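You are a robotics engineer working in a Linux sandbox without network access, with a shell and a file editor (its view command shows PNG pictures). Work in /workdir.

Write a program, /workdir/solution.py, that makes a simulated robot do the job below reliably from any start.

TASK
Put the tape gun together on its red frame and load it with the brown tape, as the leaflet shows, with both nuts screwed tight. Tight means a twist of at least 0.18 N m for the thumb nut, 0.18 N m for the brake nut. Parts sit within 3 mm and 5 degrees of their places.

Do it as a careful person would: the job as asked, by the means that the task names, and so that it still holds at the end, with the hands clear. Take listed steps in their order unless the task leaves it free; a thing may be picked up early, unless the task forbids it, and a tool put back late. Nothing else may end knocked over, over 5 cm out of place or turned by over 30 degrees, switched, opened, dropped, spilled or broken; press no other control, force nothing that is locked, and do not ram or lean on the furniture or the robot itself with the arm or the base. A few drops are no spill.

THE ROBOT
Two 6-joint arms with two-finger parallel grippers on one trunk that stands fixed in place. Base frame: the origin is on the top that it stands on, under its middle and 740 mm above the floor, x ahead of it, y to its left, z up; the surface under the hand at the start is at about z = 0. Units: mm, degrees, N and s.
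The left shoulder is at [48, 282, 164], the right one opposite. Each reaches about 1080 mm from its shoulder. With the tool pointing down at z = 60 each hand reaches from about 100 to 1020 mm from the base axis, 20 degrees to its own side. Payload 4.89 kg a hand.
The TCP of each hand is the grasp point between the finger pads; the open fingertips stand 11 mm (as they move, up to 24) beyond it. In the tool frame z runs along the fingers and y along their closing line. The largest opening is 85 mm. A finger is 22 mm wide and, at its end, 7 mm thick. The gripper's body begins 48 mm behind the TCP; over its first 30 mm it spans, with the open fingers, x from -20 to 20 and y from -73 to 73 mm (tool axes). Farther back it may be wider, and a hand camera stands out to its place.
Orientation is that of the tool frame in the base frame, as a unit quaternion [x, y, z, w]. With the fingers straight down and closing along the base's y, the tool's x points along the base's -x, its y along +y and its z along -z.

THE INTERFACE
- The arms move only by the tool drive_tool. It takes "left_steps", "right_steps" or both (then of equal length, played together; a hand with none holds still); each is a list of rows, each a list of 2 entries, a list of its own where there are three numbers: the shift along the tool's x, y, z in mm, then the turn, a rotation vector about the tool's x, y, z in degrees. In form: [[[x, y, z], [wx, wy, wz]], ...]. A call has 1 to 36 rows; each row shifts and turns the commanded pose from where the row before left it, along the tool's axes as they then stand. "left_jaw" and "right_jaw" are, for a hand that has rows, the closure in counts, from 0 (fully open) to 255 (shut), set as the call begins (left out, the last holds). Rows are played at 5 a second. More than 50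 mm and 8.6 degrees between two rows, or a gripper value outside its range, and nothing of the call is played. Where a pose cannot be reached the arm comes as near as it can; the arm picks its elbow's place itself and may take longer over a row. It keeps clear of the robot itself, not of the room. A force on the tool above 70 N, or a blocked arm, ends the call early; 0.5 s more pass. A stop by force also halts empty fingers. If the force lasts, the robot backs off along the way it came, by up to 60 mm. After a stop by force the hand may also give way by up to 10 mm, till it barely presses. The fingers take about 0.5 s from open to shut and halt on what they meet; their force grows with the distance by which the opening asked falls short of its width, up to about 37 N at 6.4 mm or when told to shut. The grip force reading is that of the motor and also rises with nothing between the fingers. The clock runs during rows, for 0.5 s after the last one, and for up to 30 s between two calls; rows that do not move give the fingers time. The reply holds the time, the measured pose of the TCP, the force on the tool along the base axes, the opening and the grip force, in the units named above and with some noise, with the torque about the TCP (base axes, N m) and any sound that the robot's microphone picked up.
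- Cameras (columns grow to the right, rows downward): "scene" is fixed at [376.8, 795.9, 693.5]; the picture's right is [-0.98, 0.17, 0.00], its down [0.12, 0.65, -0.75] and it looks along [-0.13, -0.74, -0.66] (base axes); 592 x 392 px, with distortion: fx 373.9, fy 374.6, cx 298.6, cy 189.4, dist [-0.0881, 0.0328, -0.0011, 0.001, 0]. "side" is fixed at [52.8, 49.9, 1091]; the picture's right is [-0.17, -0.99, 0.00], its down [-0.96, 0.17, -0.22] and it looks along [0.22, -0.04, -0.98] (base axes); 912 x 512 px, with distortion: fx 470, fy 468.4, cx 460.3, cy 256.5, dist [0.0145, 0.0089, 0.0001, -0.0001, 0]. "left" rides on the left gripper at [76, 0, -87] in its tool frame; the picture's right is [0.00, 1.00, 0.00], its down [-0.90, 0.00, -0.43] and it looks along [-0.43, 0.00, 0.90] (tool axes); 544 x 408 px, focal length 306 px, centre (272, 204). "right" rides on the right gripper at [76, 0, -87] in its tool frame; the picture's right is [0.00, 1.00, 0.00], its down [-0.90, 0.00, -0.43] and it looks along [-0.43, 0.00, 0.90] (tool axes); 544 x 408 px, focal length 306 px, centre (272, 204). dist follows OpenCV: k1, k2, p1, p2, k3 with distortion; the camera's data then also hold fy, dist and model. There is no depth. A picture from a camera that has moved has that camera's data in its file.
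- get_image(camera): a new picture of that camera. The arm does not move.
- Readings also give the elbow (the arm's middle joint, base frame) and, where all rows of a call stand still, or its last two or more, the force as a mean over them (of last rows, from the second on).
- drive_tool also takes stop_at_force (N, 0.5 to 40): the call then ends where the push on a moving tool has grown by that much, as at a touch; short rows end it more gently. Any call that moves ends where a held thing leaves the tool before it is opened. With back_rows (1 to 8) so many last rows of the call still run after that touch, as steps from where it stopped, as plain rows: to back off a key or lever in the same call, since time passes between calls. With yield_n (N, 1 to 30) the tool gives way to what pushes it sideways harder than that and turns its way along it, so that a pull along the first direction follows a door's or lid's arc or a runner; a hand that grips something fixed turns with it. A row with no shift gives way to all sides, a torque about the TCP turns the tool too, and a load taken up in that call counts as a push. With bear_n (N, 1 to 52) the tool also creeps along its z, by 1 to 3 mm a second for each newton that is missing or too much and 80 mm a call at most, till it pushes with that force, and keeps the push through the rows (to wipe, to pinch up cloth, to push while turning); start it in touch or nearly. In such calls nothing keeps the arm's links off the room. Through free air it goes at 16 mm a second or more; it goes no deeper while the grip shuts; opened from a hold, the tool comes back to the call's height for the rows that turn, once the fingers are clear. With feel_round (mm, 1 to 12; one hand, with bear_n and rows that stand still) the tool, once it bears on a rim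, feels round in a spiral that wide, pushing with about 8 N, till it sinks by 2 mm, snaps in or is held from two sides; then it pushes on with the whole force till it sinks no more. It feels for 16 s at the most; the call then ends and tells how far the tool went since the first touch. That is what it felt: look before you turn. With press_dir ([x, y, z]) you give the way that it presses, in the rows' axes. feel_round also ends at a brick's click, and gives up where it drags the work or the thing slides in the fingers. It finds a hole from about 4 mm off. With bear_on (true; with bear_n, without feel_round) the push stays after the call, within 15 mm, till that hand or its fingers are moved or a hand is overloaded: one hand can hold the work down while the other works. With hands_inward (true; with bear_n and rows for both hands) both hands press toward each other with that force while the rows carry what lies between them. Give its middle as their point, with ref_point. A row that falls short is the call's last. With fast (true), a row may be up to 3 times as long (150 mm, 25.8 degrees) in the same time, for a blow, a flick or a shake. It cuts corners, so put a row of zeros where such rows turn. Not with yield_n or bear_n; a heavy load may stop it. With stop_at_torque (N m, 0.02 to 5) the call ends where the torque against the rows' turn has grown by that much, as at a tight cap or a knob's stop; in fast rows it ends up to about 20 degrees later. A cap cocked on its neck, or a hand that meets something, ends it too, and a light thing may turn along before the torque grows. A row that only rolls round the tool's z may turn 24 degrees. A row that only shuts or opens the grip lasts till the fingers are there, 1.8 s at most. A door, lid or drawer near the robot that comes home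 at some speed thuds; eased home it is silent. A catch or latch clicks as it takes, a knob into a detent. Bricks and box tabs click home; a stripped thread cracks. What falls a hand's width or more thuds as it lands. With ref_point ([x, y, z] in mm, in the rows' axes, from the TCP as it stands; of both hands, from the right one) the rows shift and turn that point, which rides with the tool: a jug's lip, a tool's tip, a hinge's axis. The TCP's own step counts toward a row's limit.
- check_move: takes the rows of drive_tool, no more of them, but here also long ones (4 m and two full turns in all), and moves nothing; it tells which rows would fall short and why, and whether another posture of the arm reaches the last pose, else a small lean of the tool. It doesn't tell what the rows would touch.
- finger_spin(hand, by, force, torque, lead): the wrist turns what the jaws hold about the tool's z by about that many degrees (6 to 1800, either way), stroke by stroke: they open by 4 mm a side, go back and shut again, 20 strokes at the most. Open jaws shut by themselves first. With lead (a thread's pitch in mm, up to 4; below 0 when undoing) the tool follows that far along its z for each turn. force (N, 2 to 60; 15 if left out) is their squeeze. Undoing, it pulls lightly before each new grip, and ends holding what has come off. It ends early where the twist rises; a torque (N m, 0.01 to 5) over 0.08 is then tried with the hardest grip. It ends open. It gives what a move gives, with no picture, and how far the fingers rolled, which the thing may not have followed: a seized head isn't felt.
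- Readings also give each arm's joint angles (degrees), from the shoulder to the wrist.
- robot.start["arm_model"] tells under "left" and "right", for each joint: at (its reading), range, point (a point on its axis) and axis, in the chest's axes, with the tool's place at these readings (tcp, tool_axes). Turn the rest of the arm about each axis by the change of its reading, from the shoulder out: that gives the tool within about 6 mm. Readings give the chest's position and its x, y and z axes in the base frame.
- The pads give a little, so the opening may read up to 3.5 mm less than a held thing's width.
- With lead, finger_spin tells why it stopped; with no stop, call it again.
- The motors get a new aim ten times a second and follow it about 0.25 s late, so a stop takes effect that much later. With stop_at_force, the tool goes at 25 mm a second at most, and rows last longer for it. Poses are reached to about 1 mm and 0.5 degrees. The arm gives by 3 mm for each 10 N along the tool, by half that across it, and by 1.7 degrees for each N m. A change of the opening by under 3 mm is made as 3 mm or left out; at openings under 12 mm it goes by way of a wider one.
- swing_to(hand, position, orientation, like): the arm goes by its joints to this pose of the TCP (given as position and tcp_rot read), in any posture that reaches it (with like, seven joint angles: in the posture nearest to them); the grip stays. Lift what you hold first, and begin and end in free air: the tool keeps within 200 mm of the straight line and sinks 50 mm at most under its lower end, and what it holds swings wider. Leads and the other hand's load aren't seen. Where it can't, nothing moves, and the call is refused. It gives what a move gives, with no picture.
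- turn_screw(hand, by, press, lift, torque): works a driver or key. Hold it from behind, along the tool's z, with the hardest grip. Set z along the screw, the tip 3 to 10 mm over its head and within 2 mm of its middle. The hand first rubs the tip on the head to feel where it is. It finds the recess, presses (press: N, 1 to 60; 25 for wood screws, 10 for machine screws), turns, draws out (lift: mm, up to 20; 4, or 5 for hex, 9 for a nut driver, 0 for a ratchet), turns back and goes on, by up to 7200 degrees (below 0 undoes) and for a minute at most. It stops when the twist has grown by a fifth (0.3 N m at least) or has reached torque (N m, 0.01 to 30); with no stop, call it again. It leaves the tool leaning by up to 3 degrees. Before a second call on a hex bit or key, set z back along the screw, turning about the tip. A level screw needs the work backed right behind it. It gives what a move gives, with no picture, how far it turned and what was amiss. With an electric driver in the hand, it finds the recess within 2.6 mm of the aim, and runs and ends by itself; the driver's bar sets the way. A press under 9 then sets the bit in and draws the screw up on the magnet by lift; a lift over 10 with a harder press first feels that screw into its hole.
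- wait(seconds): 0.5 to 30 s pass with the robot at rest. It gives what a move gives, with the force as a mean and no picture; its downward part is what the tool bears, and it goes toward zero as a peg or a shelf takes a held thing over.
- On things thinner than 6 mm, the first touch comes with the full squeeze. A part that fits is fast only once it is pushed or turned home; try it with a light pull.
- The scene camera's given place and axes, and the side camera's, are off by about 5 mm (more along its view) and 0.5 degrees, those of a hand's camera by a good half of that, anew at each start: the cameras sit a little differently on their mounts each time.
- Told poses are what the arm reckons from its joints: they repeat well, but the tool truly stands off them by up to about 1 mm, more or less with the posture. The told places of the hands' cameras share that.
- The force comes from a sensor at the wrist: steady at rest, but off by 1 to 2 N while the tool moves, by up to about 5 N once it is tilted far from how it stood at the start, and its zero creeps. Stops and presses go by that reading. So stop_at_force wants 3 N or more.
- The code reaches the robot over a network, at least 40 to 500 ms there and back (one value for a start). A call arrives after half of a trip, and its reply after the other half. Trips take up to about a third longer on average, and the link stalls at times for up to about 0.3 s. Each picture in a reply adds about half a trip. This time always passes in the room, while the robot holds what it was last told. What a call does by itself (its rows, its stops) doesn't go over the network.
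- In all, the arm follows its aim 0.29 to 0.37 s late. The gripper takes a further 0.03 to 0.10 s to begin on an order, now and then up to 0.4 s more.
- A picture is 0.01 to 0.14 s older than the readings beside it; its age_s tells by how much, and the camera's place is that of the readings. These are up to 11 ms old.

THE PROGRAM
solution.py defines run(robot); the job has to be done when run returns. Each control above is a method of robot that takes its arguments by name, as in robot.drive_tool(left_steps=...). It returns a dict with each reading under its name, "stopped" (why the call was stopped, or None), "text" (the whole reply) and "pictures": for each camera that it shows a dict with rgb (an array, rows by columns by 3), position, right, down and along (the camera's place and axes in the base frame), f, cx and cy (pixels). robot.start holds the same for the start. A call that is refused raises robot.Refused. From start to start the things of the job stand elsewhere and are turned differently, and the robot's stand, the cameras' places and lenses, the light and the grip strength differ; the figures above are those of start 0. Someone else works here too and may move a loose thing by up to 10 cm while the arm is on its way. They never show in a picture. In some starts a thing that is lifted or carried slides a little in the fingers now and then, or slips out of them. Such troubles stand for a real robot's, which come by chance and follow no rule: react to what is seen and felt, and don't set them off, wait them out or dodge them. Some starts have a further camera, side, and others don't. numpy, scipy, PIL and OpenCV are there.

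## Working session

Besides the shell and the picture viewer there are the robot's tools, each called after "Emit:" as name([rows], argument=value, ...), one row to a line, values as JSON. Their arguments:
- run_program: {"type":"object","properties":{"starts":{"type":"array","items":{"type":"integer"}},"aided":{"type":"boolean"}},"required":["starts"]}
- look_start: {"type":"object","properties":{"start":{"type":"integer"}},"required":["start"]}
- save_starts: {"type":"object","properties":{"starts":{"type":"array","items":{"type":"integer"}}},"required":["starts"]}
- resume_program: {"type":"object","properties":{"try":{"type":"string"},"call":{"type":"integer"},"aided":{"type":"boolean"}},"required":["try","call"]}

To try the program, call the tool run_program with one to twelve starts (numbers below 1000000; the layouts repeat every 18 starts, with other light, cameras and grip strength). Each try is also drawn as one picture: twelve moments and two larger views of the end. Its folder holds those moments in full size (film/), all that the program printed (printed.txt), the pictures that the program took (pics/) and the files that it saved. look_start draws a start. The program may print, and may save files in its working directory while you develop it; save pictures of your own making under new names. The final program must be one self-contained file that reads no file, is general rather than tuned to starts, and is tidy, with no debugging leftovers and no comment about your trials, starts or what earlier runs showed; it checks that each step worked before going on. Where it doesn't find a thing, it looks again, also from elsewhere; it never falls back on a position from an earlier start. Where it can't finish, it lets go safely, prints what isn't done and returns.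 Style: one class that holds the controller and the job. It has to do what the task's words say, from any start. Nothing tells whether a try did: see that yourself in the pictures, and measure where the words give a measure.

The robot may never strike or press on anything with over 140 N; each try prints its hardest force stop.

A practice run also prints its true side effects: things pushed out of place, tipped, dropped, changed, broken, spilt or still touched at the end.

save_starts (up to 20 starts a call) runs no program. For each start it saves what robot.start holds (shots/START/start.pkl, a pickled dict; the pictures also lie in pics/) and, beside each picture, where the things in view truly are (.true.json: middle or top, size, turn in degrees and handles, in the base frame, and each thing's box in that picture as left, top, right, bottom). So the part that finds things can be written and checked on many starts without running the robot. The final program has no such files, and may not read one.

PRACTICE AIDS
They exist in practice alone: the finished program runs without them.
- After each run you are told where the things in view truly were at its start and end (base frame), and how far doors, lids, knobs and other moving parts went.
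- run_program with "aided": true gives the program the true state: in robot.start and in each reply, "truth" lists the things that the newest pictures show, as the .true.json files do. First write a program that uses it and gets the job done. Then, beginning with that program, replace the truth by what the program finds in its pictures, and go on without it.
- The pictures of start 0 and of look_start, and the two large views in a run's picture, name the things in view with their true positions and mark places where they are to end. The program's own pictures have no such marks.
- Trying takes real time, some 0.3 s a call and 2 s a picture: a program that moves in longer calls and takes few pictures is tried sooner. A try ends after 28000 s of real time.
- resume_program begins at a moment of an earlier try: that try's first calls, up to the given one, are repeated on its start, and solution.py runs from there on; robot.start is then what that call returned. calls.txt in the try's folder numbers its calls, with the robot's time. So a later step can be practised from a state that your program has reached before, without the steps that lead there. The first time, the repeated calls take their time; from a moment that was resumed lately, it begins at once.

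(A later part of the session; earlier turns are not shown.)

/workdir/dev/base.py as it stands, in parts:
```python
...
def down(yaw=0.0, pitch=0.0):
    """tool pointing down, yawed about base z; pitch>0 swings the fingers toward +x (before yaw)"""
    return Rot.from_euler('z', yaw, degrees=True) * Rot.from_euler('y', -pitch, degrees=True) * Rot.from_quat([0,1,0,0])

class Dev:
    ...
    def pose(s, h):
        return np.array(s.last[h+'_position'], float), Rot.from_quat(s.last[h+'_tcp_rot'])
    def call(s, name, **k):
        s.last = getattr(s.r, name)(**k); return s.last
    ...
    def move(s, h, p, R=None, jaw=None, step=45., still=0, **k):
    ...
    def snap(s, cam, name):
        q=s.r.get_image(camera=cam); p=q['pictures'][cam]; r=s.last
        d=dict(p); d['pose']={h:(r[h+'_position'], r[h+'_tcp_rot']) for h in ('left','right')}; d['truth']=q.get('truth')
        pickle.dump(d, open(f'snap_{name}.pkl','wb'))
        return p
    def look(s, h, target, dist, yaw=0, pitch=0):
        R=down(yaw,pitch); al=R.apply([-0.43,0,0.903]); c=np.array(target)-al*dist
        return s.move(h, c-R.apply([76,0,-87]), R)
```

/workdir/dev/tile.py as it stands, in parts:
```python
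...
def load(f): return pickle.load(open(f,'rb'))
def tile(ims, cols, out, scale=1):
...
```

View /workdir/pics/a.png

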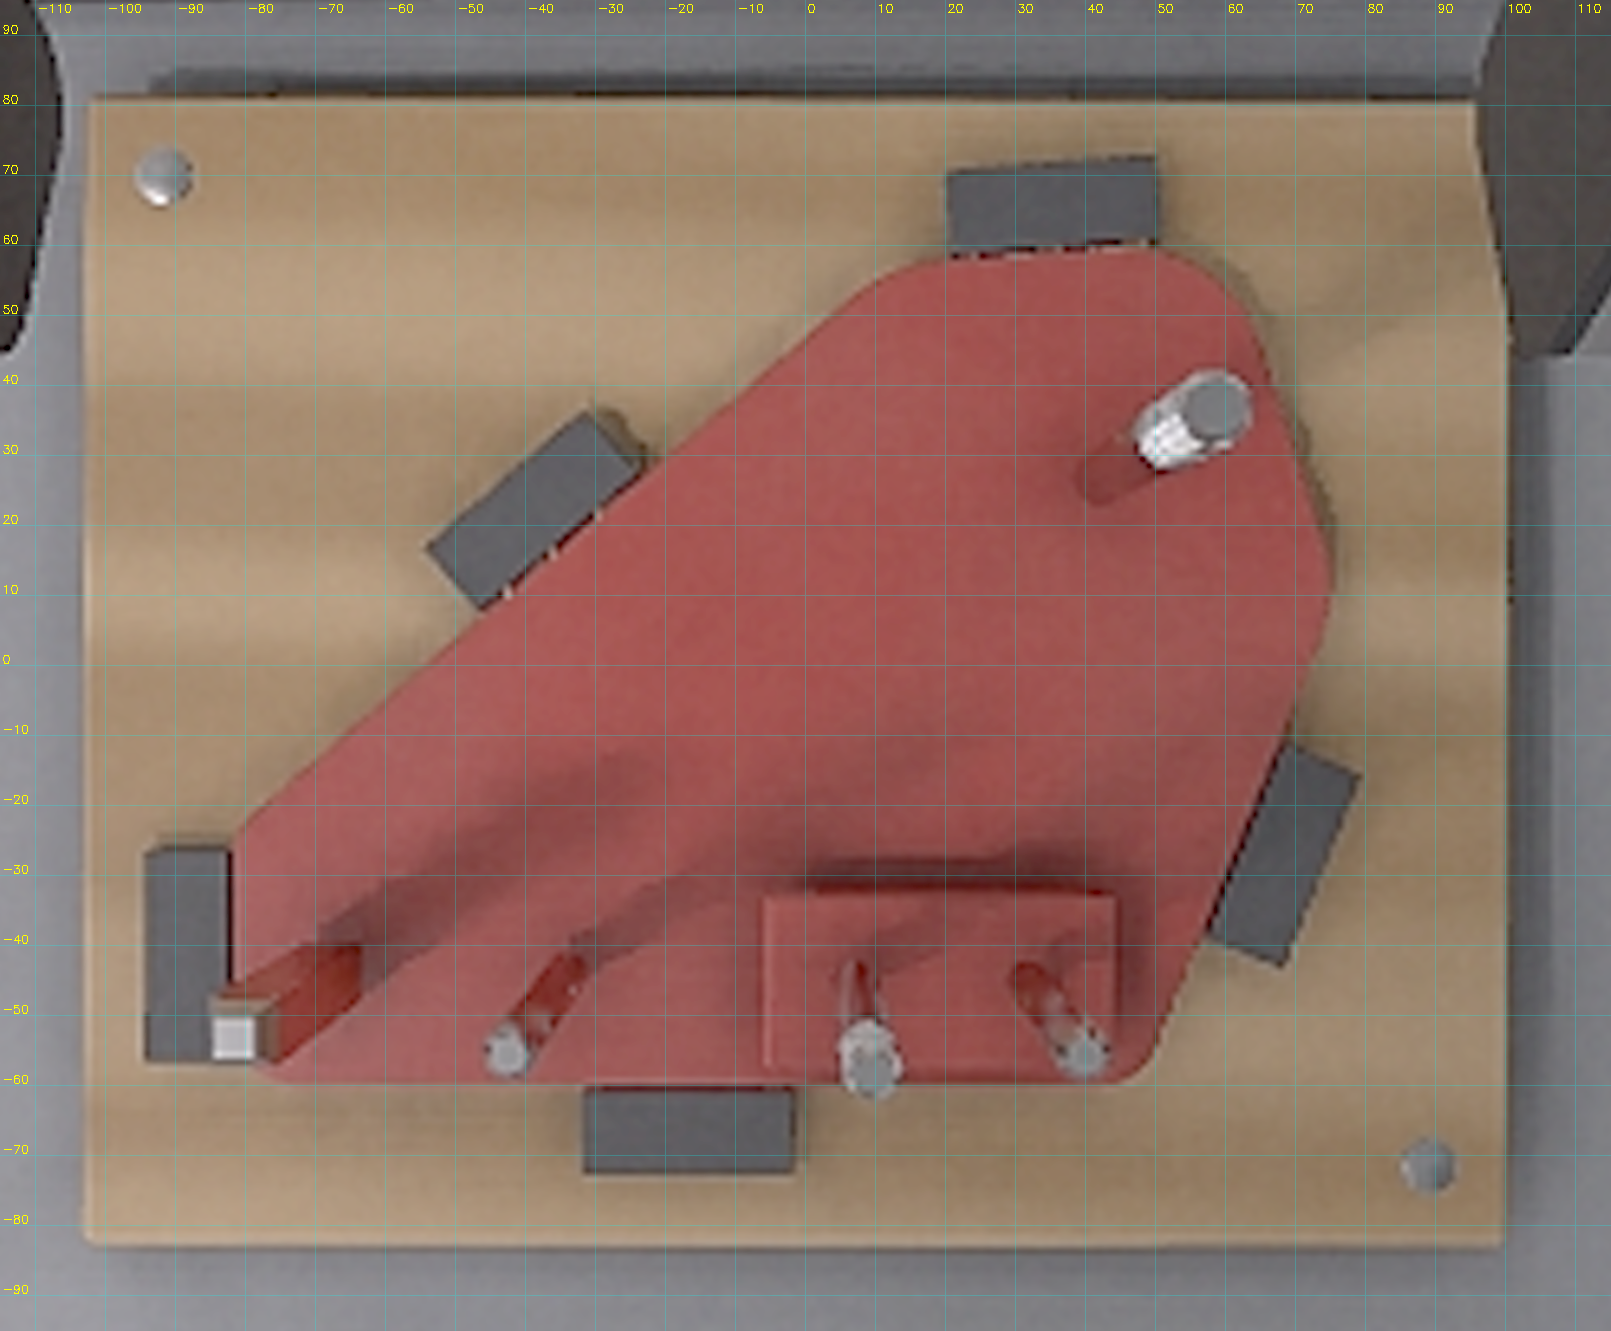

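View /workdir/pics/b.png

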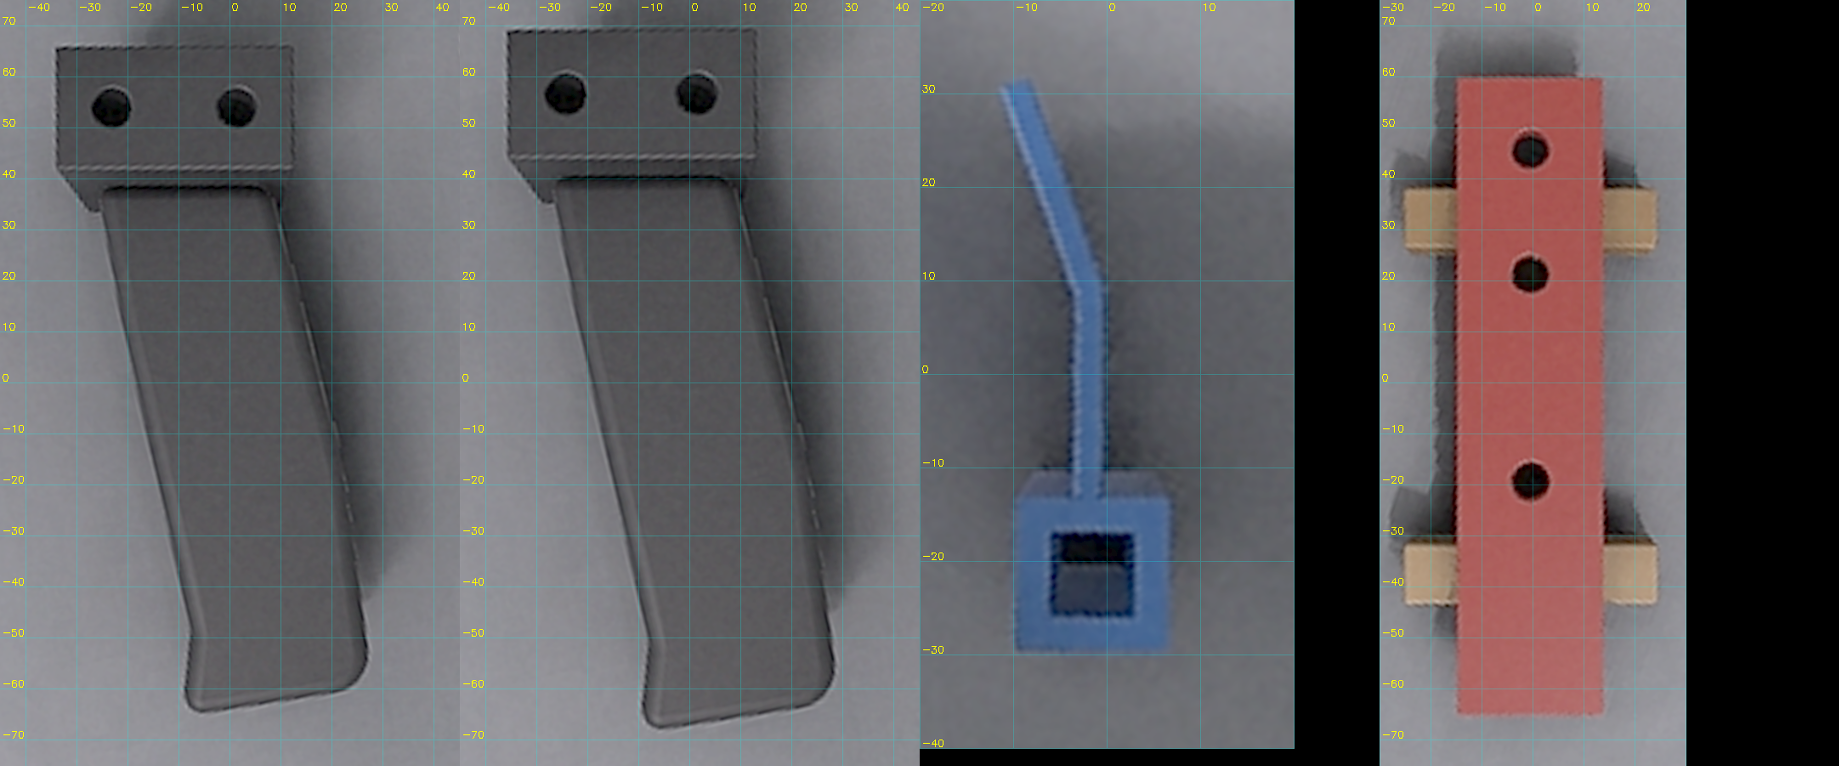

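```bash
cd /workdir; cat > dev/e3.py <<'EOF'
def run(robot):
    np.set_printoptions(precision=2,suppress=True,linewidth=150)
    d=Dev(robot)
    T={t['name']:t for t in robot.start['truth']}
    F=np.array(T['tape gun frame']['centre'],float)
    d.move('right',[450,-450,330])
    d.move('left',[400,243,339])
    def rel(h,name):
        d.call('wait',seconds=0.6)
        p=d.snap(h,name); P,R=d.pose(h)
        print(name,P,R.inv().apply(p['position']-P), R.as_euler('zyx',degrees=True))
    d.look('left',F+[0,0,-12],250,0,0)
    print(d.last['text'])
    rel('left','t0'); rel('left','t1')
    for k in range(3):
        r=d.call('drive_tool',left_steps=[[[0,0,0],[0,0,0]]]*2); print('zero',r['left_position'],r['left_tcp_rot'])
    for k in range(6):
        r=d.call('drive_tool',left_steps=[[[0.3,0,0],[0,0,0.1]]]+[[[0,0,0],[0,0,0]]]*2); print('0.3',r['left_position'],r['left_tcp_rot'])
    for k in range(4):
        r=d.call('drive_tool',left_steps=[[[0,15,0],[0,0,0]]]); print('15',r['left_position'],r['left_tcp_rot']); rel('left',f's{k}')
    for tgt in ([200,300,20],[120,250,20],[100,100,20],[60,0,20],[55,-292,40],[110,-250,40],[200,-300,40],[400,-400,40]):
        P,R=d.pose('left')
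        r=robot.check_move(left_steps=[[R.inv().apply(np.array(tgt)-P).tolist(),[0,0,0]]]); print(tgt,r)
    for h in ('left','right'):
        if h=='right':
            d.move('left',[400,243,339],down()); d.move('left',[450,450,330]); d.move('right',[350,-100,300])
        k=0
        for yaw,pitch,dist in ((0,0,250),(0,-25,250),(0,0,200),(45,0,220),(90,0,220),(45,-20,220),(-45,-20,220),(-45,0,220),(-90,0,220),(-90,20,220),(0,30,220),(0,0,350)):
            d.look(h,F+[0,0,-12],dist,yaw,pitch); rel(h,f'cal_{h}{k}'); k+=1
EOF
cat dev/base.py dev/e3.py > solution.py
```

```text
(no output)
```

Emit:
run_program(starts=[0], aided=true)

```text
start 0: the program ran to its end; ended at 124 s after 111 calls; force stops 0; side effects: none; picture: runs/005_start0/film.png
truly, at the start (base frame, mm): wiper flap middle [187.0, 236.0, 26.0], turned -56.0 degrees; pressure roller middle [285.0, 187.0, 26.0], turned 101.0 degrees; pistol grip middle [438.0, 417.0, 22.0], turned -104.0 degrees; cheek bar middle [416.0, 241.0, 14.0], turned -71.0 degrees; tape hub middle [207.0, 96.0, 26.0], turned -15.0 degrees; parcel tape middle [340.0, -230.0, 24.0], turned 1.0 degrees; brake disc middle [228.0, -349.0, 5.0], turned -93.0 degrees; thumb nut middle [225.0, -199.0, 8.0], turned -59.0 degrees; brake nut middle [323.0, -376.0, 8.0], turned 48.0 degrees; leaflet middle [578.0, 8.0, 133.0], turned -89.0 degrees; rib rest middle [416.0, 241.0, 6.0], turned 19.0 degrees; tape gun frame middle [381.0, 2.0, 52.0], turned -90.0 degrees
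truly, at the end (base frame, mm): wiper flap middle [187.0, 236.0, 26.0], turned -56.0 degrees; pressure roller middle [285.0, 187.0, 26.0], turned 101.0 degrees; pistol grip middle [438.0, 417.0, 22.0], turned -104.0 degrees; cheek bar middle [416.0, 241.0, 14.0], turned -71.0 degrees; tape hub middle [207.0, 96.0, 26.0], turned -15.0 degrees; parcel tape middle [340.0, -230.0, 24.0], turned 1.0 degrees; brake disc middle [228.0, -349.0, 5.0], turned -93.0 degrees; thumb nut middle [225.0, -199.0, 8.0], turned -59.0 degrees; brake nut middle [323.0, -376.0, 8.0], turned 48.0 degrees; tape gun frame middle [381.0, 2.0, 52.0], turned -90.0 degrees; leaflet middle [578.0, 8.0, 133.0], turned -89.0 degrees; rib rest middle [416.0, 241.0, 6.0], turned 19.0 degrees
0.4, 5.4, 0.0, 109.5, 114.7, 89.9, 40.4]
cal_right0 [349.9   3.  179.8] [ 77.07   0.85 -86.44] [-180.     -0.11 -179.77]
right -> [411.1   2.  179.1] err [ 0.21 -0.3   0.14] 0.24 F [1.5, -0.5, 0.6] w 85.3 t 86.3 [] [30.5, 19.3, 0.0, 89.9, 87.6, 77.7, 28.0]
cal_right1 [411.2   1.7 179.2] [ 76.92   1.   -86.27] [-179.95  -24.82 -179.75]
right -> [371.    2.  133.6] err [0.  0.1 0.2] 0.16 F [0.7, 0.4, -0.1] w 85.3 t 89.5 [] [38.8, 10.0, 0.0, 111.8, 121.7, 90.0, 38.8]
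cal_right2 [370.8   2.1 133.5] [ 76.87   0.78 -86.35] [179.89  -0.11 179.89]
right -> [367.8 -11.2 151.7] err [ 0.35  0.05 -0.76] 0.25 F [0.1, 0.1, -1.0] w 85.3 t 93.0 [] [37.8, 7.1, 0.0, 112.3, 119.4, 89.9, -7.1]
cal_right3 [368.2 -11.  151. ] [ 76.24   1.06 -86.66] [ 135.33   -0.04 -179.89]
right -> [381.  -16.6 151.7] err [-0.6   0.5   0.34] 0.23 F [0.1, -0.4, 0.1] w 85.3 t 96.6 [] [36.6, 7.5, 0.0, 111.8, 119.5, 90.1, -53.7]
cal_right4 [380.3 -16.1 152. ] [ 75.4    0.87 -86.5 ] [  89.84    0.16 -180.  ]
right -> [395.6  16.6 151.3] err [ 0.45 -0.65  0.31] 0.3 F [1.1, 0.4, -1.3] w 85.3 t 100.4 [] [39.2, 22.2, 0.0, 89.4, 91.5, 92.1, -5.5]
cal_right5 [396.2  16.  151.7] [ 75.87   1.17 -86.61] [133.04 -14.01 165.46]
right -> [395.6 -12.6 151.3] err [-0.65  0.15 -0.39] 0.18 F [1.2, 0.4, 1.3] w 85.3 t 105.1 [] [26.8, 9.3, 0.0, 110.4, 113.1, 71.0, 70.7]
cal_right6 [395.  -12.4 150.9] [ 77.26   0.02 -86.1 ] [-133.3   -14.04 -165.49]
right -> [367.8  15.2 151.7] err [0.85 0.45 0.34] 0.4 F [0.3, -0.3, -0.5] w 85.3 t 108.1 [] [40.3, 9.9, 0.0, 108.9, 119.0, 90.3, 85.5]
cal_right7 [368.4  15.2 151.9] [ 77.51   0.54 -86.57] [-134.82    0.36  179.97]
right -> [381.   20.6 151.7] err [ 0.2  -0.1   0.14] 0.18 F [-0.1, -0.1, -0.6] w 85.3 t 111.7 [] [39.6, 11.4, 0.0, 107.0, 118.2, 89.8, 129.5]
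cal_right8 [381.   20.5 151.7] [ 77.2   -0.43 -86.5 ] [-90.16  -0.16 180.  ]
right -> [381.   57.7 138.6] err [-0.9   0.03 -0.36] 0.09 F [-0.1, 1.0, -0.9] w 85.3 t 114.6 [] [48.3, 24.5, 0.0, 89.4, 98.7, 103.2, 139.9]
cal_right9 [380.2  57.8 138.3] [ 77.06  -0.27 -86.82] [-90.07   0.09 160.21]
right -> [309.1   2.  127.4] err [ 0.74 -0.4   0.7 ] 0.52 F [-0.7, 1.1, -1.2] w 85.3 t 119.4 [] [55.2, 6.7, 0.0, 128.4, 153.0, 114.1, 51.5]
cal_right10 [309.8   1.7 128. ] [ 76.99   1.08 -86.86] [-179.71   29.55  179.81]
right -> [306.5   2.  269. ] err [-1.3   0.6   0.65] 0.58 F [0.7, 0.1, -0.6] w 85.3 t 122.6 [] [44.2, -1.9, 0.0, 103.3, 101.5, 90.5, 44.1]
cal_right11 [305.3   2.7 269.5] [ 76.88   0.74 -86.57] [179.89   0.34 179.66]
```

```bash
cd /workdir; cat runs/005_start0/printed.txt | cut -c1-900 | grep -v '^left ->\|^right ->'
```

```text
time: 5.8
left_position: [349.3, 2.0, 178.5]
left_tcp_rot: [0.0, 1.0, 0.002, 0.0]
left_force: [-0.8, -0.3, 0.9]
left_wrist_torque: [0.04, -0.12, 0.0]
left_grip_width: 85.3
left_finger_force: 0.2
left_joint angles: [40.1, 4.9, 0.0, 110.3, 115.0, 90.2, 40.2]
left_elbow: [83.0, 391.0, 587.0]
right_position: [449.6, -450.2, 329.9]
right_tcp_rot: [0.0, 1.0, 0.0, 0.0]
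right_force: [0.1, 1.0, -0.7]
right_wrist_torque: [-0.15, 0.03, 0.0]
right_grip_width: 85.3
right_finger_force: 0.0
right_joint angles: [-24.5, -17.1, 0.0, 106.8, 89.7, 90.0, -24.5]
right_elbow: [-51.0, -362.1, 569.8]
left joints allow a turn about the tool's z of: [210.0, -130.0]
chest position: [-0.0, -0.1, 164.0]
chest axes: [[1.0, -0.0001, 0.0], [0.0001, 1.0, 0.0], [0.0, 0.0, 1.0]]
t0 [349.6   2.1 178.5] [ 75.5  -0.6 -86.8] [ 180.    0. -180.]
t1 [349.6   2.1 178.4] [ 75.5  -0.6 -86.9] [ 180.    0. -180.]
zero [349.6, 2.1, 178.4] [0.0, 1.0, 0.0, 0.0]
zero [349.6, 2.1, 178.4] [0.0, 1.0, 0.0, 0.0]
zero [349.6, 2.1, 178.4] [0.0, 1.0, 0.0, 0.0]
0.3 [349.6, 2.1, 178.4] [0.0, 1.0, 0.0, 0.0]
0.3 [349.6, 2.1, 178.4] [0.0, 1.0, 0.0, 0.0]
0.3 [348.5, 2.3, 178.3] [0.0, 1.0, 0.0, 0.0]
0.3 [348.5, 2.3, 178.3] [0.004, 1.0, 0.0, 0.0]
0.3 [348.5, 2.3, 178.3] [0.004, 1.0, 0.0, 0.0]
0.3 [347.5, 2.1, 178.4] [0.004, 1.0, 0.0, 0.0]
15 [348.0, 17.1, 178.3] [0.004, 1.0, -0.001, 0.0]
s0 [348.   17.  178.1] [ 75.2  -0.3 -87.1] [-179.54    0.    180.  ]
15 [348.0, 32.1, 178.8] [0.004, 1.0, -0.001, 0.0]
s1 [347.8  32.  178.6] [ 75.1  -0.3 -86.9] [-179.54    0.    180.  ]
15 [348.5, 46.9, 178.9] [0.004, 1.0, -0.001, 0.0]
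s2 [348.4  46.7 178.8] [ 75.5  -0.2 -86.8] [-179.54    0.    180.  ]
15 [348.1, 62.5, 178.6] [0.004, 1.0, -0.001, 0.0]
s3 [348.1  62.3 178.6] [ 75.2  -0.2 -87. ] [-179.54    0.    180.  ]
[200, 300, 20] {'stopped': None, 'text': "left hand would fall short: row 1 (row 1: the arm would meet the robot's body; short by 56.0 mm and 0.0 degrees; no clear posture reaches the last pose from here; it does with the tool turned by [11.0, 11.0, 0.0] degrees about the base axes)", 'left hand would fall short': "row 1 (row 1: the arm would meet the robot's body; short by 56.0 mm and 0.0 degrees; no clear posture reaches the last pose from here; it does with the tool turned by [11.0, 11.0, 0.0] degrees about the base axes)", 'truth': [{'name': 'wiper flap', 'centre': [187.0, 236.0, 26.0], 'size': [18.0, 60.0, 51.0], 'yaw': -56.0, 'tilt': 0, 'foot_top_z': [0.0, 51.0]}, {'name': 'pressure roller', 'centre': [285.0, 187.0, 26.0], 'size': [28.0, 28.0, 51.0], 'yaw': 101.0, 'tilt': 0, 'foot_top_z': [0.0, 51.0]}, {'name': 'pistol grip', 'centre': [438.0, 417.0, 22.0], 'size': [62.0, 133.0, 44
[120, 250, 20] {'stopped': None, 'text': "left hand would fall short: row 1 (row 1: the arm would meet the robot's body; short by 63.0 mm and 0.0 degrees; no clear posture reaches the last pose from here; it does with the tool turned by [11.0, -11.0, 0.0] degrees about the base axes)", 'left hand would fall short': "row 1 (row 1: the arm would meet the robot's body; short by 63.0 mm and 0.0 degrees; no clear posture reaches the last pose from here; it does with the tool turned by [11.0, -11.0, 0.0] degrees about the base axes)", 'truth': [{'name': 'wiper flap', 'centre': [187.0, 236.0, 26.0], 'size': [18.0, 60.0, 51.0], 'yaw': -56.0, 'tilt': 0, 'foot_top_z': [0.0, 51.0]}, {'name': 'pressure roller', 'centre':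 [285.0, 187.0, 26.0], 'size': [28.0, 28.0, 51.0], 'yaw': 101.0, 'tilt': 0, 'foot_top_z': [0.0, 51.0]}, {'name': 'pistol grip', 'centre': [438.0, 417.0, 22.0], 'size': [62.0, 133.0, 
[100, 100, 20] {'stopped': None, 'text': 'every row is in reach', 'every row is in reach': '', 'truth': [{'name': 'wiper flap', 'centre': [187.0, 236.0, 26.0], 'size': [18.0, 60.0, 51.0], 'yaw': -56.0, 'tilt': 0, 'foot_top_z': [0.0, 51.0]}, {'name': 'pressure roller', 'centre': [285.0, 187.0, 26.0], 'size': [28.0, 28.0, 51.0], 'yaw': 101.0, 'tilt': 0, 'foot_top_z': [0.0, 51.0]}, {'name': 'pistol grip', 'centre': [438.0, 417.0, 22.0], 'size': [62.0, 133.0, 44.0], 'yaw': -104.0, 'tilt': 0, 'foot_top_z': [0.0, 44.0]}, {'name': 'cheek bar', 'centre': [416.0, 241.0, 14.0], 'size': [123.0, 28.0, 4.0], 'yaw': -71.0, 'tilt': 0, 'foot_top_z': [12.0, 16.0]}, {'name': 'tape hub', 'centre': [207.0, 96.0, 26.0], 'size': [84.0, 84.0, 52.0], 'yaw': -15.0, 'tilt': 0, 'foot_top_z': [0.0, 52.0]}, {'name': 'parcel tape', 'centre': [340.0, -230.0, 24.0], 'size': [98.0, 98.0, 48.0], 'yaw': 1.0, 'tilt': 0, 'f
[60, 0, 20] {'stopped': None, 'text': "left hand would fall short: row 1 (row 1: the arm would meet the robot's body; short by 52.0 mm and 0.0 degrees; no clear posture reaches the last pose from here; it does with the tool turned by [-30.0, 0.0, 0.0] degrees about the base axes)", 'left hand would fall short': "row 1 (row 1: the arm would meet the robot's body; short by 52.0 mm and 0.0 degrees; no clear posture reaches the last pose from here; it does with the tool turned by [-30.0, 0.0, 0.0] degrees about the base axes)", 'truth': [{'name': 'wiper flap', 'centre': [187.0, 236.0, 26.0], 'size': [18.0, 60.0, 51.0], 'yaw': -56.0, 'tilt': 0, 'foot_top_z': [0.0, 51.0]}, {'name': 'pressure roller', 'centre': [285.0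, 187.0, 26.0], 'size': [28.0, 28.0, 51.0], 'yaw': 101.0, 'tilt': 0, 'foot_top_z': [0.0, 51.0]}, {'name': 'pistol grip', 'centre': [438.0, 417.0, 22.0], 'size': [62.0, 133.0, 44.0]
[55, -292, 40] {'stopped': None, 'text': 'left hand would fall short: row 1 (row 1: the arm would meet the other arm; short by 191.0 mm and 0.0 degrees; no clear posture reaches the last pose from here)', 'left hand would fall short': 'row 1 (row 1: the arm would meet the other arm; short by 191.0 mm and 0.0 degrees; no clear posture reaches the last pose from here)', 'truth': [{'name': 'wiper flap', 'centre': [187.0, 236.0, 26.0], 'size': [18.0, 60.0, 51.0], 'yaw': -56.0, 'tilt': 0, 'foot_top_z': [0.0, 51.0]}, {'name': 'pressure roller', 'centre': [285.0, 187.0, 26.0], 'size': [28.0, 28.0, 51.0], 'yaw': 101.0, 'tilt': 0, 'foot_top_z': [0.0, 51.0]}, {'name': 'pistol grip', 'centre': [438.0, 417.0, 22.0], 'size': [62.0, 133.0, 44.0], 'yaw': -104.0, 'tilt': 0, 'foot_top_z': [0.0, 44.0]}, {'name': 'cheek bar', 'centre': [416.0, 241.0, 14.0], 'size': [123.0, 28.0, 4.0], 'yaw': -71.0, 'tilt':
[110, -250, 40] {'stopped': None, 'text': 'left hand would fall short: row 1 (row 1: the arm would meet the other arm; short by 121.0 mm and 0.0 degrees; no clear posture reaches the last pose from here)', 'left hand would fall short': 'row 1 (row 1: the arm would meet the other arm; short by 121.0 mm and 0.0 degrees; no clear posture reaches the last pose from here)', 'truth': [{'name': 'wiper flap', 'centre': [187.0, 236.0, 26.0], 'size': [18.0, 60.0, 51.0], 'yaw': -56.0, 'tilt': 0, 'foot_top_z': [0.0, 51.0]}, {'name': 'pressure roller', 'centre': [285.0, 187.0, 26.0], 'size': [28.0, 28.0, 51.0], 'yaw': 101.0, 'tilt': 0, 'foot_top_z': [0.0, 51.0]}, {'name': 'pistol grip', 'centre': [438.0, 417.0, 22.0], 'size':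 [62.0, 133.0, 44.0], 'yaw': -104.0, 'tilt': 0, 'foot_top_z': [0.0, 44.0]}, {'name': 'cheek bar', 'centre': [416.0, 241.0, 14.0], 'size': [123.0, 28.0, 4.0], 'yaw': -71.0, 'tilt'
[200, -300, 40] {'stopped': None, 'text': 'left hand would fall short: row 1 (row 1: the arm would meet the other arm; short by 112.0 mm and 0.0 degrees; no clear posture reaches the last pose from here)', 'left hand would fall short': 'row 1 (row 1: the arm would meet the other arm; short by 112.0 mm and 0.0 degrees; no clear posture reaches the last pose from here)', 'truth': [{'name': 'wiper flap', 'centre': [187.0, 236.0, 26.0], 'size': [18.0, 60.0, 51.0], 'yaw': -56.0, 'tilt': 0, 'foot_top_z': [0.0, 51.0]}, {'name': 'pressure roller', 'centre': [285.0, 187.0, 26.0], 'size': [28.0, 28.0, 51.0], 'yaw': 101.0, 'tilt': 0, 'foot_top_z': [0.0, 51.0]}, {'name': 'pistol grip', 'centre': [438.0, 417.0, 22.0], 'size': [62.0, 133.0, 44.0], 'yaw': -104.0, 'tilt': 0, 'foot_top_z': [0.0, 44.0]}, {'name': 'cheek bar', 'centre': [416.0, 241.0, 14.0], 'size': [123.0, 28.0, 4.0], 'yaw': -71.0, 'tilt'
[400, -400, 40] {'stopped': None, 'text': 'left hand would fall short: row 1 (row 1: the arm would meet the other arm; short by 6.0 mm and 0.0 degrees; no clear posture reaches the last pose from here; it does with the tool turned by [-15.0, 0.0, 0.0] degrees about the base axes)', 'left hand would fall short': 'row 1 (row 1: the arm would meet the other arm; short by 6.0 mm and 0.0 degrees; no clear posture reaches the last pose from here; it does with the tool turned by [-15.0, 0.0, 0.0] degrees about the base axes)', 'truth': [{'name': 'wiper flap', 'centre': [187.0, 236.0, 26.0], 'size': [18.0, 60.0, 51.0], 'yaw': -56.0, 'tilt': 0, 'foot_top_z': [0.0, 51.0]}, {'name': 'pressure roller', 'centre': [285.0, 187.0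, 26.0], 'size': [28.0, 28.0, 51.0], 'yaw': 101.0, 'tilt': 0, 'foot_top_z': [0.0, 51.0]}, {'name': 'pistol grip', 'centre': [438.0, 417.0, 22.0], 'size': [62.0, 133.0, 44.0], 'y
cal_left0 [349.4   2.1 178.8] [ 75.37  -0.3  -86.95] [179.89  -0.11 179.77]
cal_left1 [410.9   2.2 179.8] [ 75.46  -0.1  -87.18] [-179.97  -25.18 -179.88]
cal_left2 [372.    1.5 133. ] [ 75.2   -0.23 -86.8 ] [-180.      0.   -179.89]
cal_left3 [367.5 -11.4 151.2] [ 75.8   -0.84 -86.86] [ 135.48    0.42 -179.83]
cal_left4 [380.9 -16.2 152.1] [ 76.75  -0.92 -86.69] [ 89.68  -0.16 179.84]
cal_left5 [395.5  16.6 151. ] [ 75.91  -1.08 -86.9 ] [133.38 -14.12 165.34]
cal_left6 [395.3 -12.  150.9] [ 75.33   0.35 -87.26] [-133.54  -14.18 -165.48]
cal_left7 [368.   15.1 152.2] [ 75.29   0.33 -86.64] [-134.72    0.11  179.96]
cal_left8 [381.8  20.6 151.1] [ 75.87   1.19 -87.01] [-90.16  -0.08 179.92]
cal_left9 [381.1  57.4 139.2] [ 75.89   1.19 -86.86] [-90.21   0.2  160.13]
cal_left10 [308.6   2.6 127.2] [ 75.5   -0.33 -86.01] [-179.55   30.02  179.64]
cal_left11 [306.4   2.  269. ] [ 75.2   -0.55 -87.2 ] [ 179.66    0.   -180.  ]
cal_right0 [349.9   3.  179.8] [ 77.07   0.85 -86.44] [-180.     -0.11 -179.77]
cal_right1 [411.2   1.7 179.2] [ 76.92   1.   -86.27] [-179.95  -24.82 -179.75]
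cal_right2 [370.8   2.1 133.5] [ 76.87   0.78 -86.35] [179.89  -0.11 179.89]
cal_right3 [368.2 -11.  151. ] [ 76.24   1.06 -86.66] [ 135.33   -0.04 -179.89]
cal_right4 [380.3 -16.1 152. ] [ 75.4    0.87 -86.5 ] [  89.84    0.16 -180.  ]
cal_right5 [396.2  16.  151.7] [ 75.87   1.17 -86.61] [133.04 -14.01 165.46]
cal_right6 [395.  -12.4 150.9] [ 77.26   0.02 -86.1 ] [-133.3   -14.04 -165.49]
cal_right7 [368.4  15.2 151.9] [ 77.51   0.54 -86.57] [-134.82    0.36  179.97]
cal_right8 [381.   20.5 151.7] [ 77.2   -0.43 -86.5 ] [-90.16  -0.16 180.  ]
cal_right9 [380.2  57.8 138.3] [ 77.06  -0.27 -86.82] [-90.07   0.09 160.21]
cal_right10 [309.8   1.7 128. ] [ 76.99   1.08 -86.86] [-179.71   29.55  179.81]
cal_right11 [305.3   2.7 269.5] [ 76.88   0.74 -86.57] [179.89   0.34 179.66]
```

```bash
cd /workdir; cat > dev/geo.py <<'EOF'
import cv2
import numpy as np
from scipy.spatial.transform import Rotation


def rigid(place=(0, 0, 0), turn=(0, 0, 0)):
    """A pose as a 4 x 4 matrix, from a place (mm) and a rotation vector (degrees)."""
    pose = np.eye(4)
    pose[:3, :3] = cv2.Rodrigues(np.radians(np.asarray(turn, float)))[0]
    pose[:3, 3] = place
    return pose


def upright(x, y, z=0.0, yaw=0.0):
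    return rigid((x, y, z), (0, 0, yaw))


def inverse(pose):
    result = np.eye(4)
    result[:3, :3] = pose[:3, :3].T
    result[:3, 3] = -pose[:3, :3].T @ pose[:3, 3]
    return result


def carry(pose, points):
    return np.asarray(points, float) @ pose[:3, :3].T + pose[:3, 3]


def turn_of(pose):
    return Rotation.from_matrix(pose[:3, :3]).as_rotvec(degrees=True)


def yaw_of(pose):
    return float(np.degrees(np.arctan2(pose[1, 0] - pose[0, 1], pose[0, 0] + pose[1, 1])))


def unit(vectors):
    return vectors / (np.linalg.norm(vectors, axis=-1, keepdims=True) + 1e-12)


def circle(radius, x=0.0, y=0.0, corners=36):
    angles = np.arange(corners) * 2 * np.pi / corners
    radius = radius * (1 + (np.pi / corners) ** 2 / 3)
    return np.stack([x + radius * np.cos(angles), y + radius * np.sin(angles)], 1)


def box(x0, x1, y0, y1):
    return np.array([[x0, y0], [x1, y0], [x1, y1], [x0, y1]], float)


def prism(outline, low, high, top=None, use='tsb'):
    """A convex solid over an anticlockwise outline; `use` names the edges that are matched (top, side, bottom)."""
    outline = np.asarray(outline, float)
    under = np.c_[outline, np.full(len(outline), low)]
    over = np.c_[outline if top is None else top, np.full(len(outline), high)]
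    sides = unit(np.cross(np.roll(under, -1, 0) - under, over - under))
    up = np.tile([0.0, 0.0, 1.0], (len(outline), 1))
    edges = {'t': (over, np.roll(over, -1, 0), sides, up),
             's': (under, over, sides, np.roll(sides, 1, 0)),
             'b': (under, np.roll(under, -1, 0), sides, -up)}
    normals = np.r_[sides, up[:1], -up[:1]]
    return {'corners': np.r_[under, over], 'normals': normals,
            'offsets': np.r_[(sides * under).sum(1), high, -low],
            'edges': [np.stack(edges[key], 1) for key in use]}


def mark(outline, height, facing=1.0):
    """The rim of a hole in a level face."""
    points = np.c_[outline, np.full(len(outline), height)]
    normal = np.tile([0.0, 0.0, facing], (len(points), 1))
    return {'edges': [np.stack([points, np.roll(points, -1, 0), normal, 0 * normal], 1)]}


def model(*pieces, spacing=2.0, counts=None):
    """Points along the pieces' edges, each with its direction and the normals of its two faces."""
    edges = np.concatenate([e for piece in pieces for e in piece['edges']])
    if counts is None:
        counts = np.maximum(1, np.round(np.linalg.norm(edges[:, 1] - edges[:, 0], axis=1) / spacing)).astype(int)
    share = np.concatenate([(np.arange(n) + 0.5) / n for n in counts])[:, None]
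    start, end, face_a, face_b = np.repeat(edges, counts, 0).transpose(1, 0, 2)
    return {'points': start + share * (end - start), 'along': unit(end - start), 'face_a': face_a, 'face_b': face_b,
            'sharp': (face_a * face_b).sum(1) < 0.8, 'solids': [p for p in pieces if 'normals' in p], 'counts': counts}


def hidden(solids, points, eye, grow=-0.15):
    """Which of the points one of the solids hides from the eye."""
    result = np.zeros(len(points), bool)
    for solid in solids:
        start = solid['normals'] @ eye - solid['offsets'] - grow
        end = points @ solid['normals'].T - solid['offsets'] - grow
        crossing = start / np.where(np.abs(start - end) < 1e-9, 1e-9, start - end)
        enter = np.where((start > 0) & (end <= 0), crossing, 0).max(1)
        leave = np.where((start <= 0) & (end > 0), crossing, 1).min(1)
        result |= ~((start > 0) & (end > 0)).any(1) & (enter < leave)
    return result


def project(view, points):
    """Pixels of points given in the camera's frame."""
    return view['centre'] + view['focal'] * points[..., :2] / np.maximum(points[..., 2:], 1.0)


def visible_edges(shape, seen_at, view, covers=()):
    """Indices of a shape's edge points that show; poses are given in the camera's frame."""
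    eye = inverse(seen_at)[:3, 3]
    sight = unit(eye - shape['points'])
    front_a, front_b = (sight * shape['face_a']).sum(1) > 0, (sight * shape['face_b']).sum(1) > 0
    index = np.flatnonzero((front_a != front_b) | (front_a & shape['sharp']))
    local = carry(seen_at, shape['points'][index])
    pixels = project(view, local)
    height, width = view['image'].shape[:2]
    keep = (local[:, 2] > 20) & (pixels > 4).all(1) & (pixels < (width - 5, height - 5)).all(1)
    keep &= ~hidden(shape['solids'], shape['points'][index], eye)
    for solids, pose in covers:
        keep &= ~hidden(solids, carry(inverse(pose), local), inverse(pose)[:3, 3], grow=0.7)
    return index[keep]


def find_edges(view, pixels, tangents, reach):
    """For each point, the normal, the way along it to the likeliest edge (px) and that edge's strength."""
    normals = np.stack([tangents[:, 1], -tangents[:, 0]], 1)
    steps = np.arange(-reach - 1.5, reach + 1.51, 0.5)
    line = pixels[:, None] + steps[None, :, None] * normals[:, None]
    profile = sum(cv2.remap(view['image'], (line + side * tangents[:, None]).astype(np.float32), None,
                            cv2.INTER_CUBIC, borderMode=cv2.BORDER_REPLICATE) for side in (-1, 0, 1)) / 3
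    slope = np.linalg.norm((profile[:, 2:] - profile[:, :-2]).reshape(len(pixels), len(steps) - 2, -1), axis=2)
    middle, before, after = slope[:, 1:-1], slope[:, :-2], slope[:, 2:]
    steps = steps[2:-2]
    worth = np.where((middle >= before) & (middle > after), np.sqrt(middle), 0) * np.exp(-0.8 * (steps / reach) ** 2)
    best = np.arange(len(pixels)), worth.argmax(1)
    bend = np.minimum(before[best] - 2 * middle[best] + after[best], -1e-6)
    shift = steps[best[1]] + 0.25 * np.clip((before[best] - after[best]) / bend, -1, 1)
    return normals, shift, np.where(worth[best] > 0, middle[best], 0)
EOF
cat > dev/fitdev.py <<'EOF'
import sys; sys.path.insert(0,'/workdir/dev')
from geo import *
from tile import load, tile
np.set_printoptions(precision=2,suppress=True,linewidth=170)
MOUNT=np.eye(4); a=np.radians(25.48); MOUNT[:3,:3]=np.array([[0,1,0],[-np.cos(a),0,-np.sin(a)],[-np.sin(a),0,np.cos(a)]]).T; MOUNT[:3,3]=[76,0,-86.8]
def mkview(d,h=None):
    rgb=d['rgb']; im=np.log(cv2.GaussianBlur(rgb.astype(np.float32),(0,0),0.6)+12)
    C=np.eye(4); U,_,Vt=np.linalg.svd(np.array([d['right'],d['down'],d['along']]).T); C[:3,:3]=U@Vt; C[:3,3]=d['position']
    v=dict(rgb=rgb,image=im,focal=d['f'],centre=np.array([d['cx'],d['cy']])-.5,told=C,hand=h)
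    if h:
        T=C@inverse(MOUNT); v['tool_cam']=T.copy(); T[:3,3]=d['pose'][h][0]; v['tool']=T
    return v
OPEN=[prism(box(-13,13,41,70),-60,13),prism(box(-13,13,-70,-41),-60,13),prism(box(-22,22,38,80),-70,-18),prism(box(-22,22,-80,-38),-70,-18),prism(box(-40,40,-70,70),-90,-45)]
def solve(x0,sig,build,reaches=(6,4,3,2,1.5,1.5),verbose=True):
    """build(x,ref)-> list of (view, shape, seen_at, covers)"""
    x=np.array(x0,float); x0=x.copy(); sig=np.array(sig,float)
    for reach in reaches:
        items=build(x,None); obs=[]
        for v,sh,T,cov in items:
            i=visible_edges(sh,T,v,cov)
            px=project(v,carry(T,sh['points'][i])); t=project(v,carry(T,sh['points'][i]+.1*sh['along'][i]))-px
            n,s,g=find_edges(v,px,unit(t),reach)
            obs.append((i,n,(px*n).sum(1)+s,np.clip((g-.02)/.12,0,1),px,s))
        def res(x):
            return np.concatenate([(project(v,carry(T,sh['points'][o[0]]))*o[1]).sum(1)-o[2] for (v,sh,T,_),o in zip(build(x,items),obs)])
        w0=np.concatenate([o[3] for o in obs]); r=res(x)
        J=np.stack([(res(x+.01*e)-r)/.01 for e in np.eye(len(x))],1); dx=0*x
        for it in range(8):
            e=r+J@dx; w=w0/(1+(e/(.25*reach))**2)**2
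            H=J.T@(J*w[:,None])/.3**2/3+np.diag(1/sig**2)
            dx=-np.linalg.solve(H,J.T@(w*r)/.3**2/3+(x-x0)/sig**2)
        x=x+dx
    e=r+J@dx
    if verbose: print('n',len(e),'inl',round(np.mean((abs(e)<.6)&(w0>.2)),3),'mad',round(np.median(abs(e[w0>.2])),3))
    return x,np.sqrt(np.diag(np.linalg.inv(H))),items,obs
def draw(items,obs,s=4,pad=12,flip=True,size=None):
    out=[]; seen={}
    for (v,sh,T,_),o in zip(items,obs): seen.setdefault(id(v),(v,[]))[1].append(o)
    for v,os_ in seen.values():
        px=np.concatenate([o[4] for o in os_]); sft=np.concatenate([o[5] for o in os_]); w=np.concatenate([o[3] for o in os_])
        if not len(px): continue
        lo=np.maximum(px.min(0)-pad,0).astype(int); hi=(px.max(0)+pad).astype(int)
        im=(255*(v['rgb'][lo[1]:hi[1],lo[0]:hi[0]]/255.)**.6).astype(np.uint8)
        if size: s=size/max(im.shape[:2])
        im=cv2.resize(im,None,fx=s,fy=s,interpolation=cv2.INTER_CUBIC)
        for p,d,k in zip(px,sft,w):
            cv2.circle(im,tuple(np.round(((p-lo+.5)*s-.5)*16).astype(int)),18,(0,255,0) if abs(d)<.6 and k>.2 else (0,200,255) if k<=.2 else (255,0,255),-1,cv2.LINE_AA,4)
        out.append(im[::-1,::-1] if flip else im)
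    return out
EOF
cat > dev/m_frame.py <<'EOF'
from fitdev import *
def rounded(P,rad,n=5):
    out=[];P=np.array(P,float)
    for i,p in enumerate(P):
        a=unit(P[i-1]-p);b=unit(P[(i+1)%len(P)]-p);h=np.arccos(a@b)/2;c=p+unit(a+b)*rad[i]/np.sin(h)
        s=p+a*rad[i]/np.tan(h)-c;a0=np.arctan2(s[1],s[0])
        for t in np.linspace(0,np.pi-2*h,n): out.append(c+rad[i]*np.array([np.cos(a0+t),np.sin(a0+t)]))
    return np.array(out)
G0=dict(x0=-78,y0=-59.5,x1=50.5,x2=78.5,y2=12,x3=62,y3=60.5,x4=14,y4=57,y5=-24,r0=8,r1=8,r2=18,r3=18,r4=18,r5=8,zp=16,
  pv=-43.5,pu0=-64,pu1=-31,pu2=9,pu3=33,au=44,av=26.5,ps=4,z0=65,z1=75,z2=84,z3=75,z4=92,rp=3,ra=4,ch=3,rt=2,rta=3,pst=2.4,
  bx0=-3.5,bx1=45.5,by0=-55.5,by1=-31.5,bz=23, wx0=-101,wx1=101,wy0=-81.5,wy1=81.5)
def shape(g,counts=None):
    P=rounded([(g['x0'],g['y0']),(g['x1'],g['y0']),(g['x2'],g['y2']),(g['x3'],g['y3']),(g['x4'],g['y4']),(g['x0'],g['y5'])],[g['r%d'%i] for i in range(6)])
    pcs=[prism(P,12,g['zp'],use='t'),prism(box(g['bx0'],g['bx1'],g['by0'],g['by1']),16,g['bz'],use='t')]
    s=g['ps'];u,v=g['pu0'],g['pv'];t=g['pst']
    pcs+=[prism(box(u-s,u+s,v-s,v+s),16,g['z0']-g['ch'],use='ts'),prism(box(u-s,u+s,v-s,v+s),g['z0']-g['ch'],g['z0'],box(u-t,u+t,v-t,v+t),use='t')]
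    for u,v,z,r,rt in ((g['pu1'],g['pv'],g['z1'],g['rp'],g['rt']),(g['pu2'],g['pv'],g['z2'],g['rp'],g['rt']),(g['pu3'],g['pv'],g['z3'],g['rp'],g['rt']),(g['au'],g['av'],g['z4'],g['ra'],g['rta'])):
        pcs+=[prism(circle(r,u,v,16),16,z-g['ch'],use='s'),prism(circle(r,u,v,16),z-g['ch'],z,circle(rt,u,v,16),use='ts')]
    return model(*pcs,counts=counts)
if __name__=='__main__':
    V=[mkview(load(f'/workdir/runs/005_start0/snap_cal_{h}{k}.pkl'),h) for h in ('left','right') for k in range(12)]
    sh0=shape(G0)
    def mk(keys,per=False,tool='tool'):
        def build(x,ref):
            g=dict(G0); g.update(zip(keys,x[22:]))
            sh=shape(g,ref[0][1]['counts'] if ref else None) if keys else sh0
            out=[]
            for v in V:
                y=x[:11] if v['hand']=='left' else x[11:22]
                M=MOUNT@rigid(y[:3],y[3:6]); F=upright(381+y[6],2+y[7],y[8],-90+y[9])
                out.append((v,sh,inverse(v[tool]@M)@F,[(OPEN,inverse(M))]))
            return out
        return build
    sg=[3,3,3,.4,.4,.4,2,2,1,1,1]*2
    x,s,it,ob=solve(np.zeros(22),sg,mk([]),(8,6,4,3,2))
    print(x[:11],x[11:])
    keys=[k for k in G0 if k[0]!='w']
    x,s,it,ob=solve(np.r_[x,[G0[k] for k in keys]],sg+[2]*len(keys),mk(keys),(4,3,2,2,1.5,1.5))
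    print(x[:11],x[11:22]);print(s[:11]); print({k:(round(float(a),2),round(float(b),2)) for k,a,b in zip(keys,x[22:],s[22:])})
    D=draw(it,ob,size=900); tile([D[2],D[10],D[4],D[21]],2,'/workdir/pics/a.png')
EOF
cd dev; time python3 m_frame.py
```

```text
n 15606 inl 0.727 mad 0.346
[-2.03  1.16  3.08  0.   -0.38 -0.3   0.37 -0.88 -0.36  0.04  0.  ] [-0.13 -0.14 -4.15 -0.05 -0.13 -0.39  0.11 -1.18 -0.53  0.13  0.  ]
n 15563 inl 0.826 mad 0.236
[-2.09  1.24  4.15  0.06 -0.36 -0.1   0.21 -0.8   0.05 -0.07  0.  ] [-0.29 -0.27 -3.04 -0.07 -0.1  -0.22 -0.03 -1.12 -0.04  0.06  0.  ]
[0.05 0.06 0.22 0.01 0.01 0.03 0.6  0.53 0.52 0.04 1.  ]
{'x0': (-77.67, 0.54), 'y0': (-59.04, 0.61), 'x1': (49.96, 0.54), 'x2': (77.84, 0.54), 'y2': (10.58, 0.62), 'x3': (61.96, 0.55), 'y3': (60.44, 0.62), 'x4': (14.17, 0.55), 'y4': (56.46, 0.61), 'y5': (-23.28, 0.61), 'r0': (8.76, 0.15), 'r1': (7.73, 0.36), 'r2': (18.45, 0.99), 'r3': (19.63, 0.31), 'r4': (18.58, 1.26), 'r5': (8.44, 0.7), 'zp': (15.59, 0.52), 'pv': (-43.17, 0.6), 'pu0': (-63.71, 0.54), 'pu1': (-30.79, 0.54), 'pu2': (9.11, 0.53), 'pu3': (33.07, 0.54), 'au': (44.05, 0.54), 'av': (26.64, 0.6), 'ps': (3.97, 0.01), 'z0': (65.89, 0.52), 'z1': (75.92, 0.52), 'z2': (85.89, 0.52), 'z3': (75.92, 0.52), 'z4': (90.91, 0.53), 'rp': (2.98, 0.01), 'ra': (4.03, 0.01), 'ch': (4.27, 0.12), 'rt': (2.07, 0.02), 'rta': (3.8, 0.04), 'pst': (2.41, 0.03), 'bx0': (-2.94, 0.54), 'bx1': (44.81, 0.54), 'by0': (-55.28, 0.61), 'by1': (-31.63, 0.6), 'bz': (23.5, 0.52)}
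real	0m4.133s
user	0m5.423s
sys	0m0.224s
```

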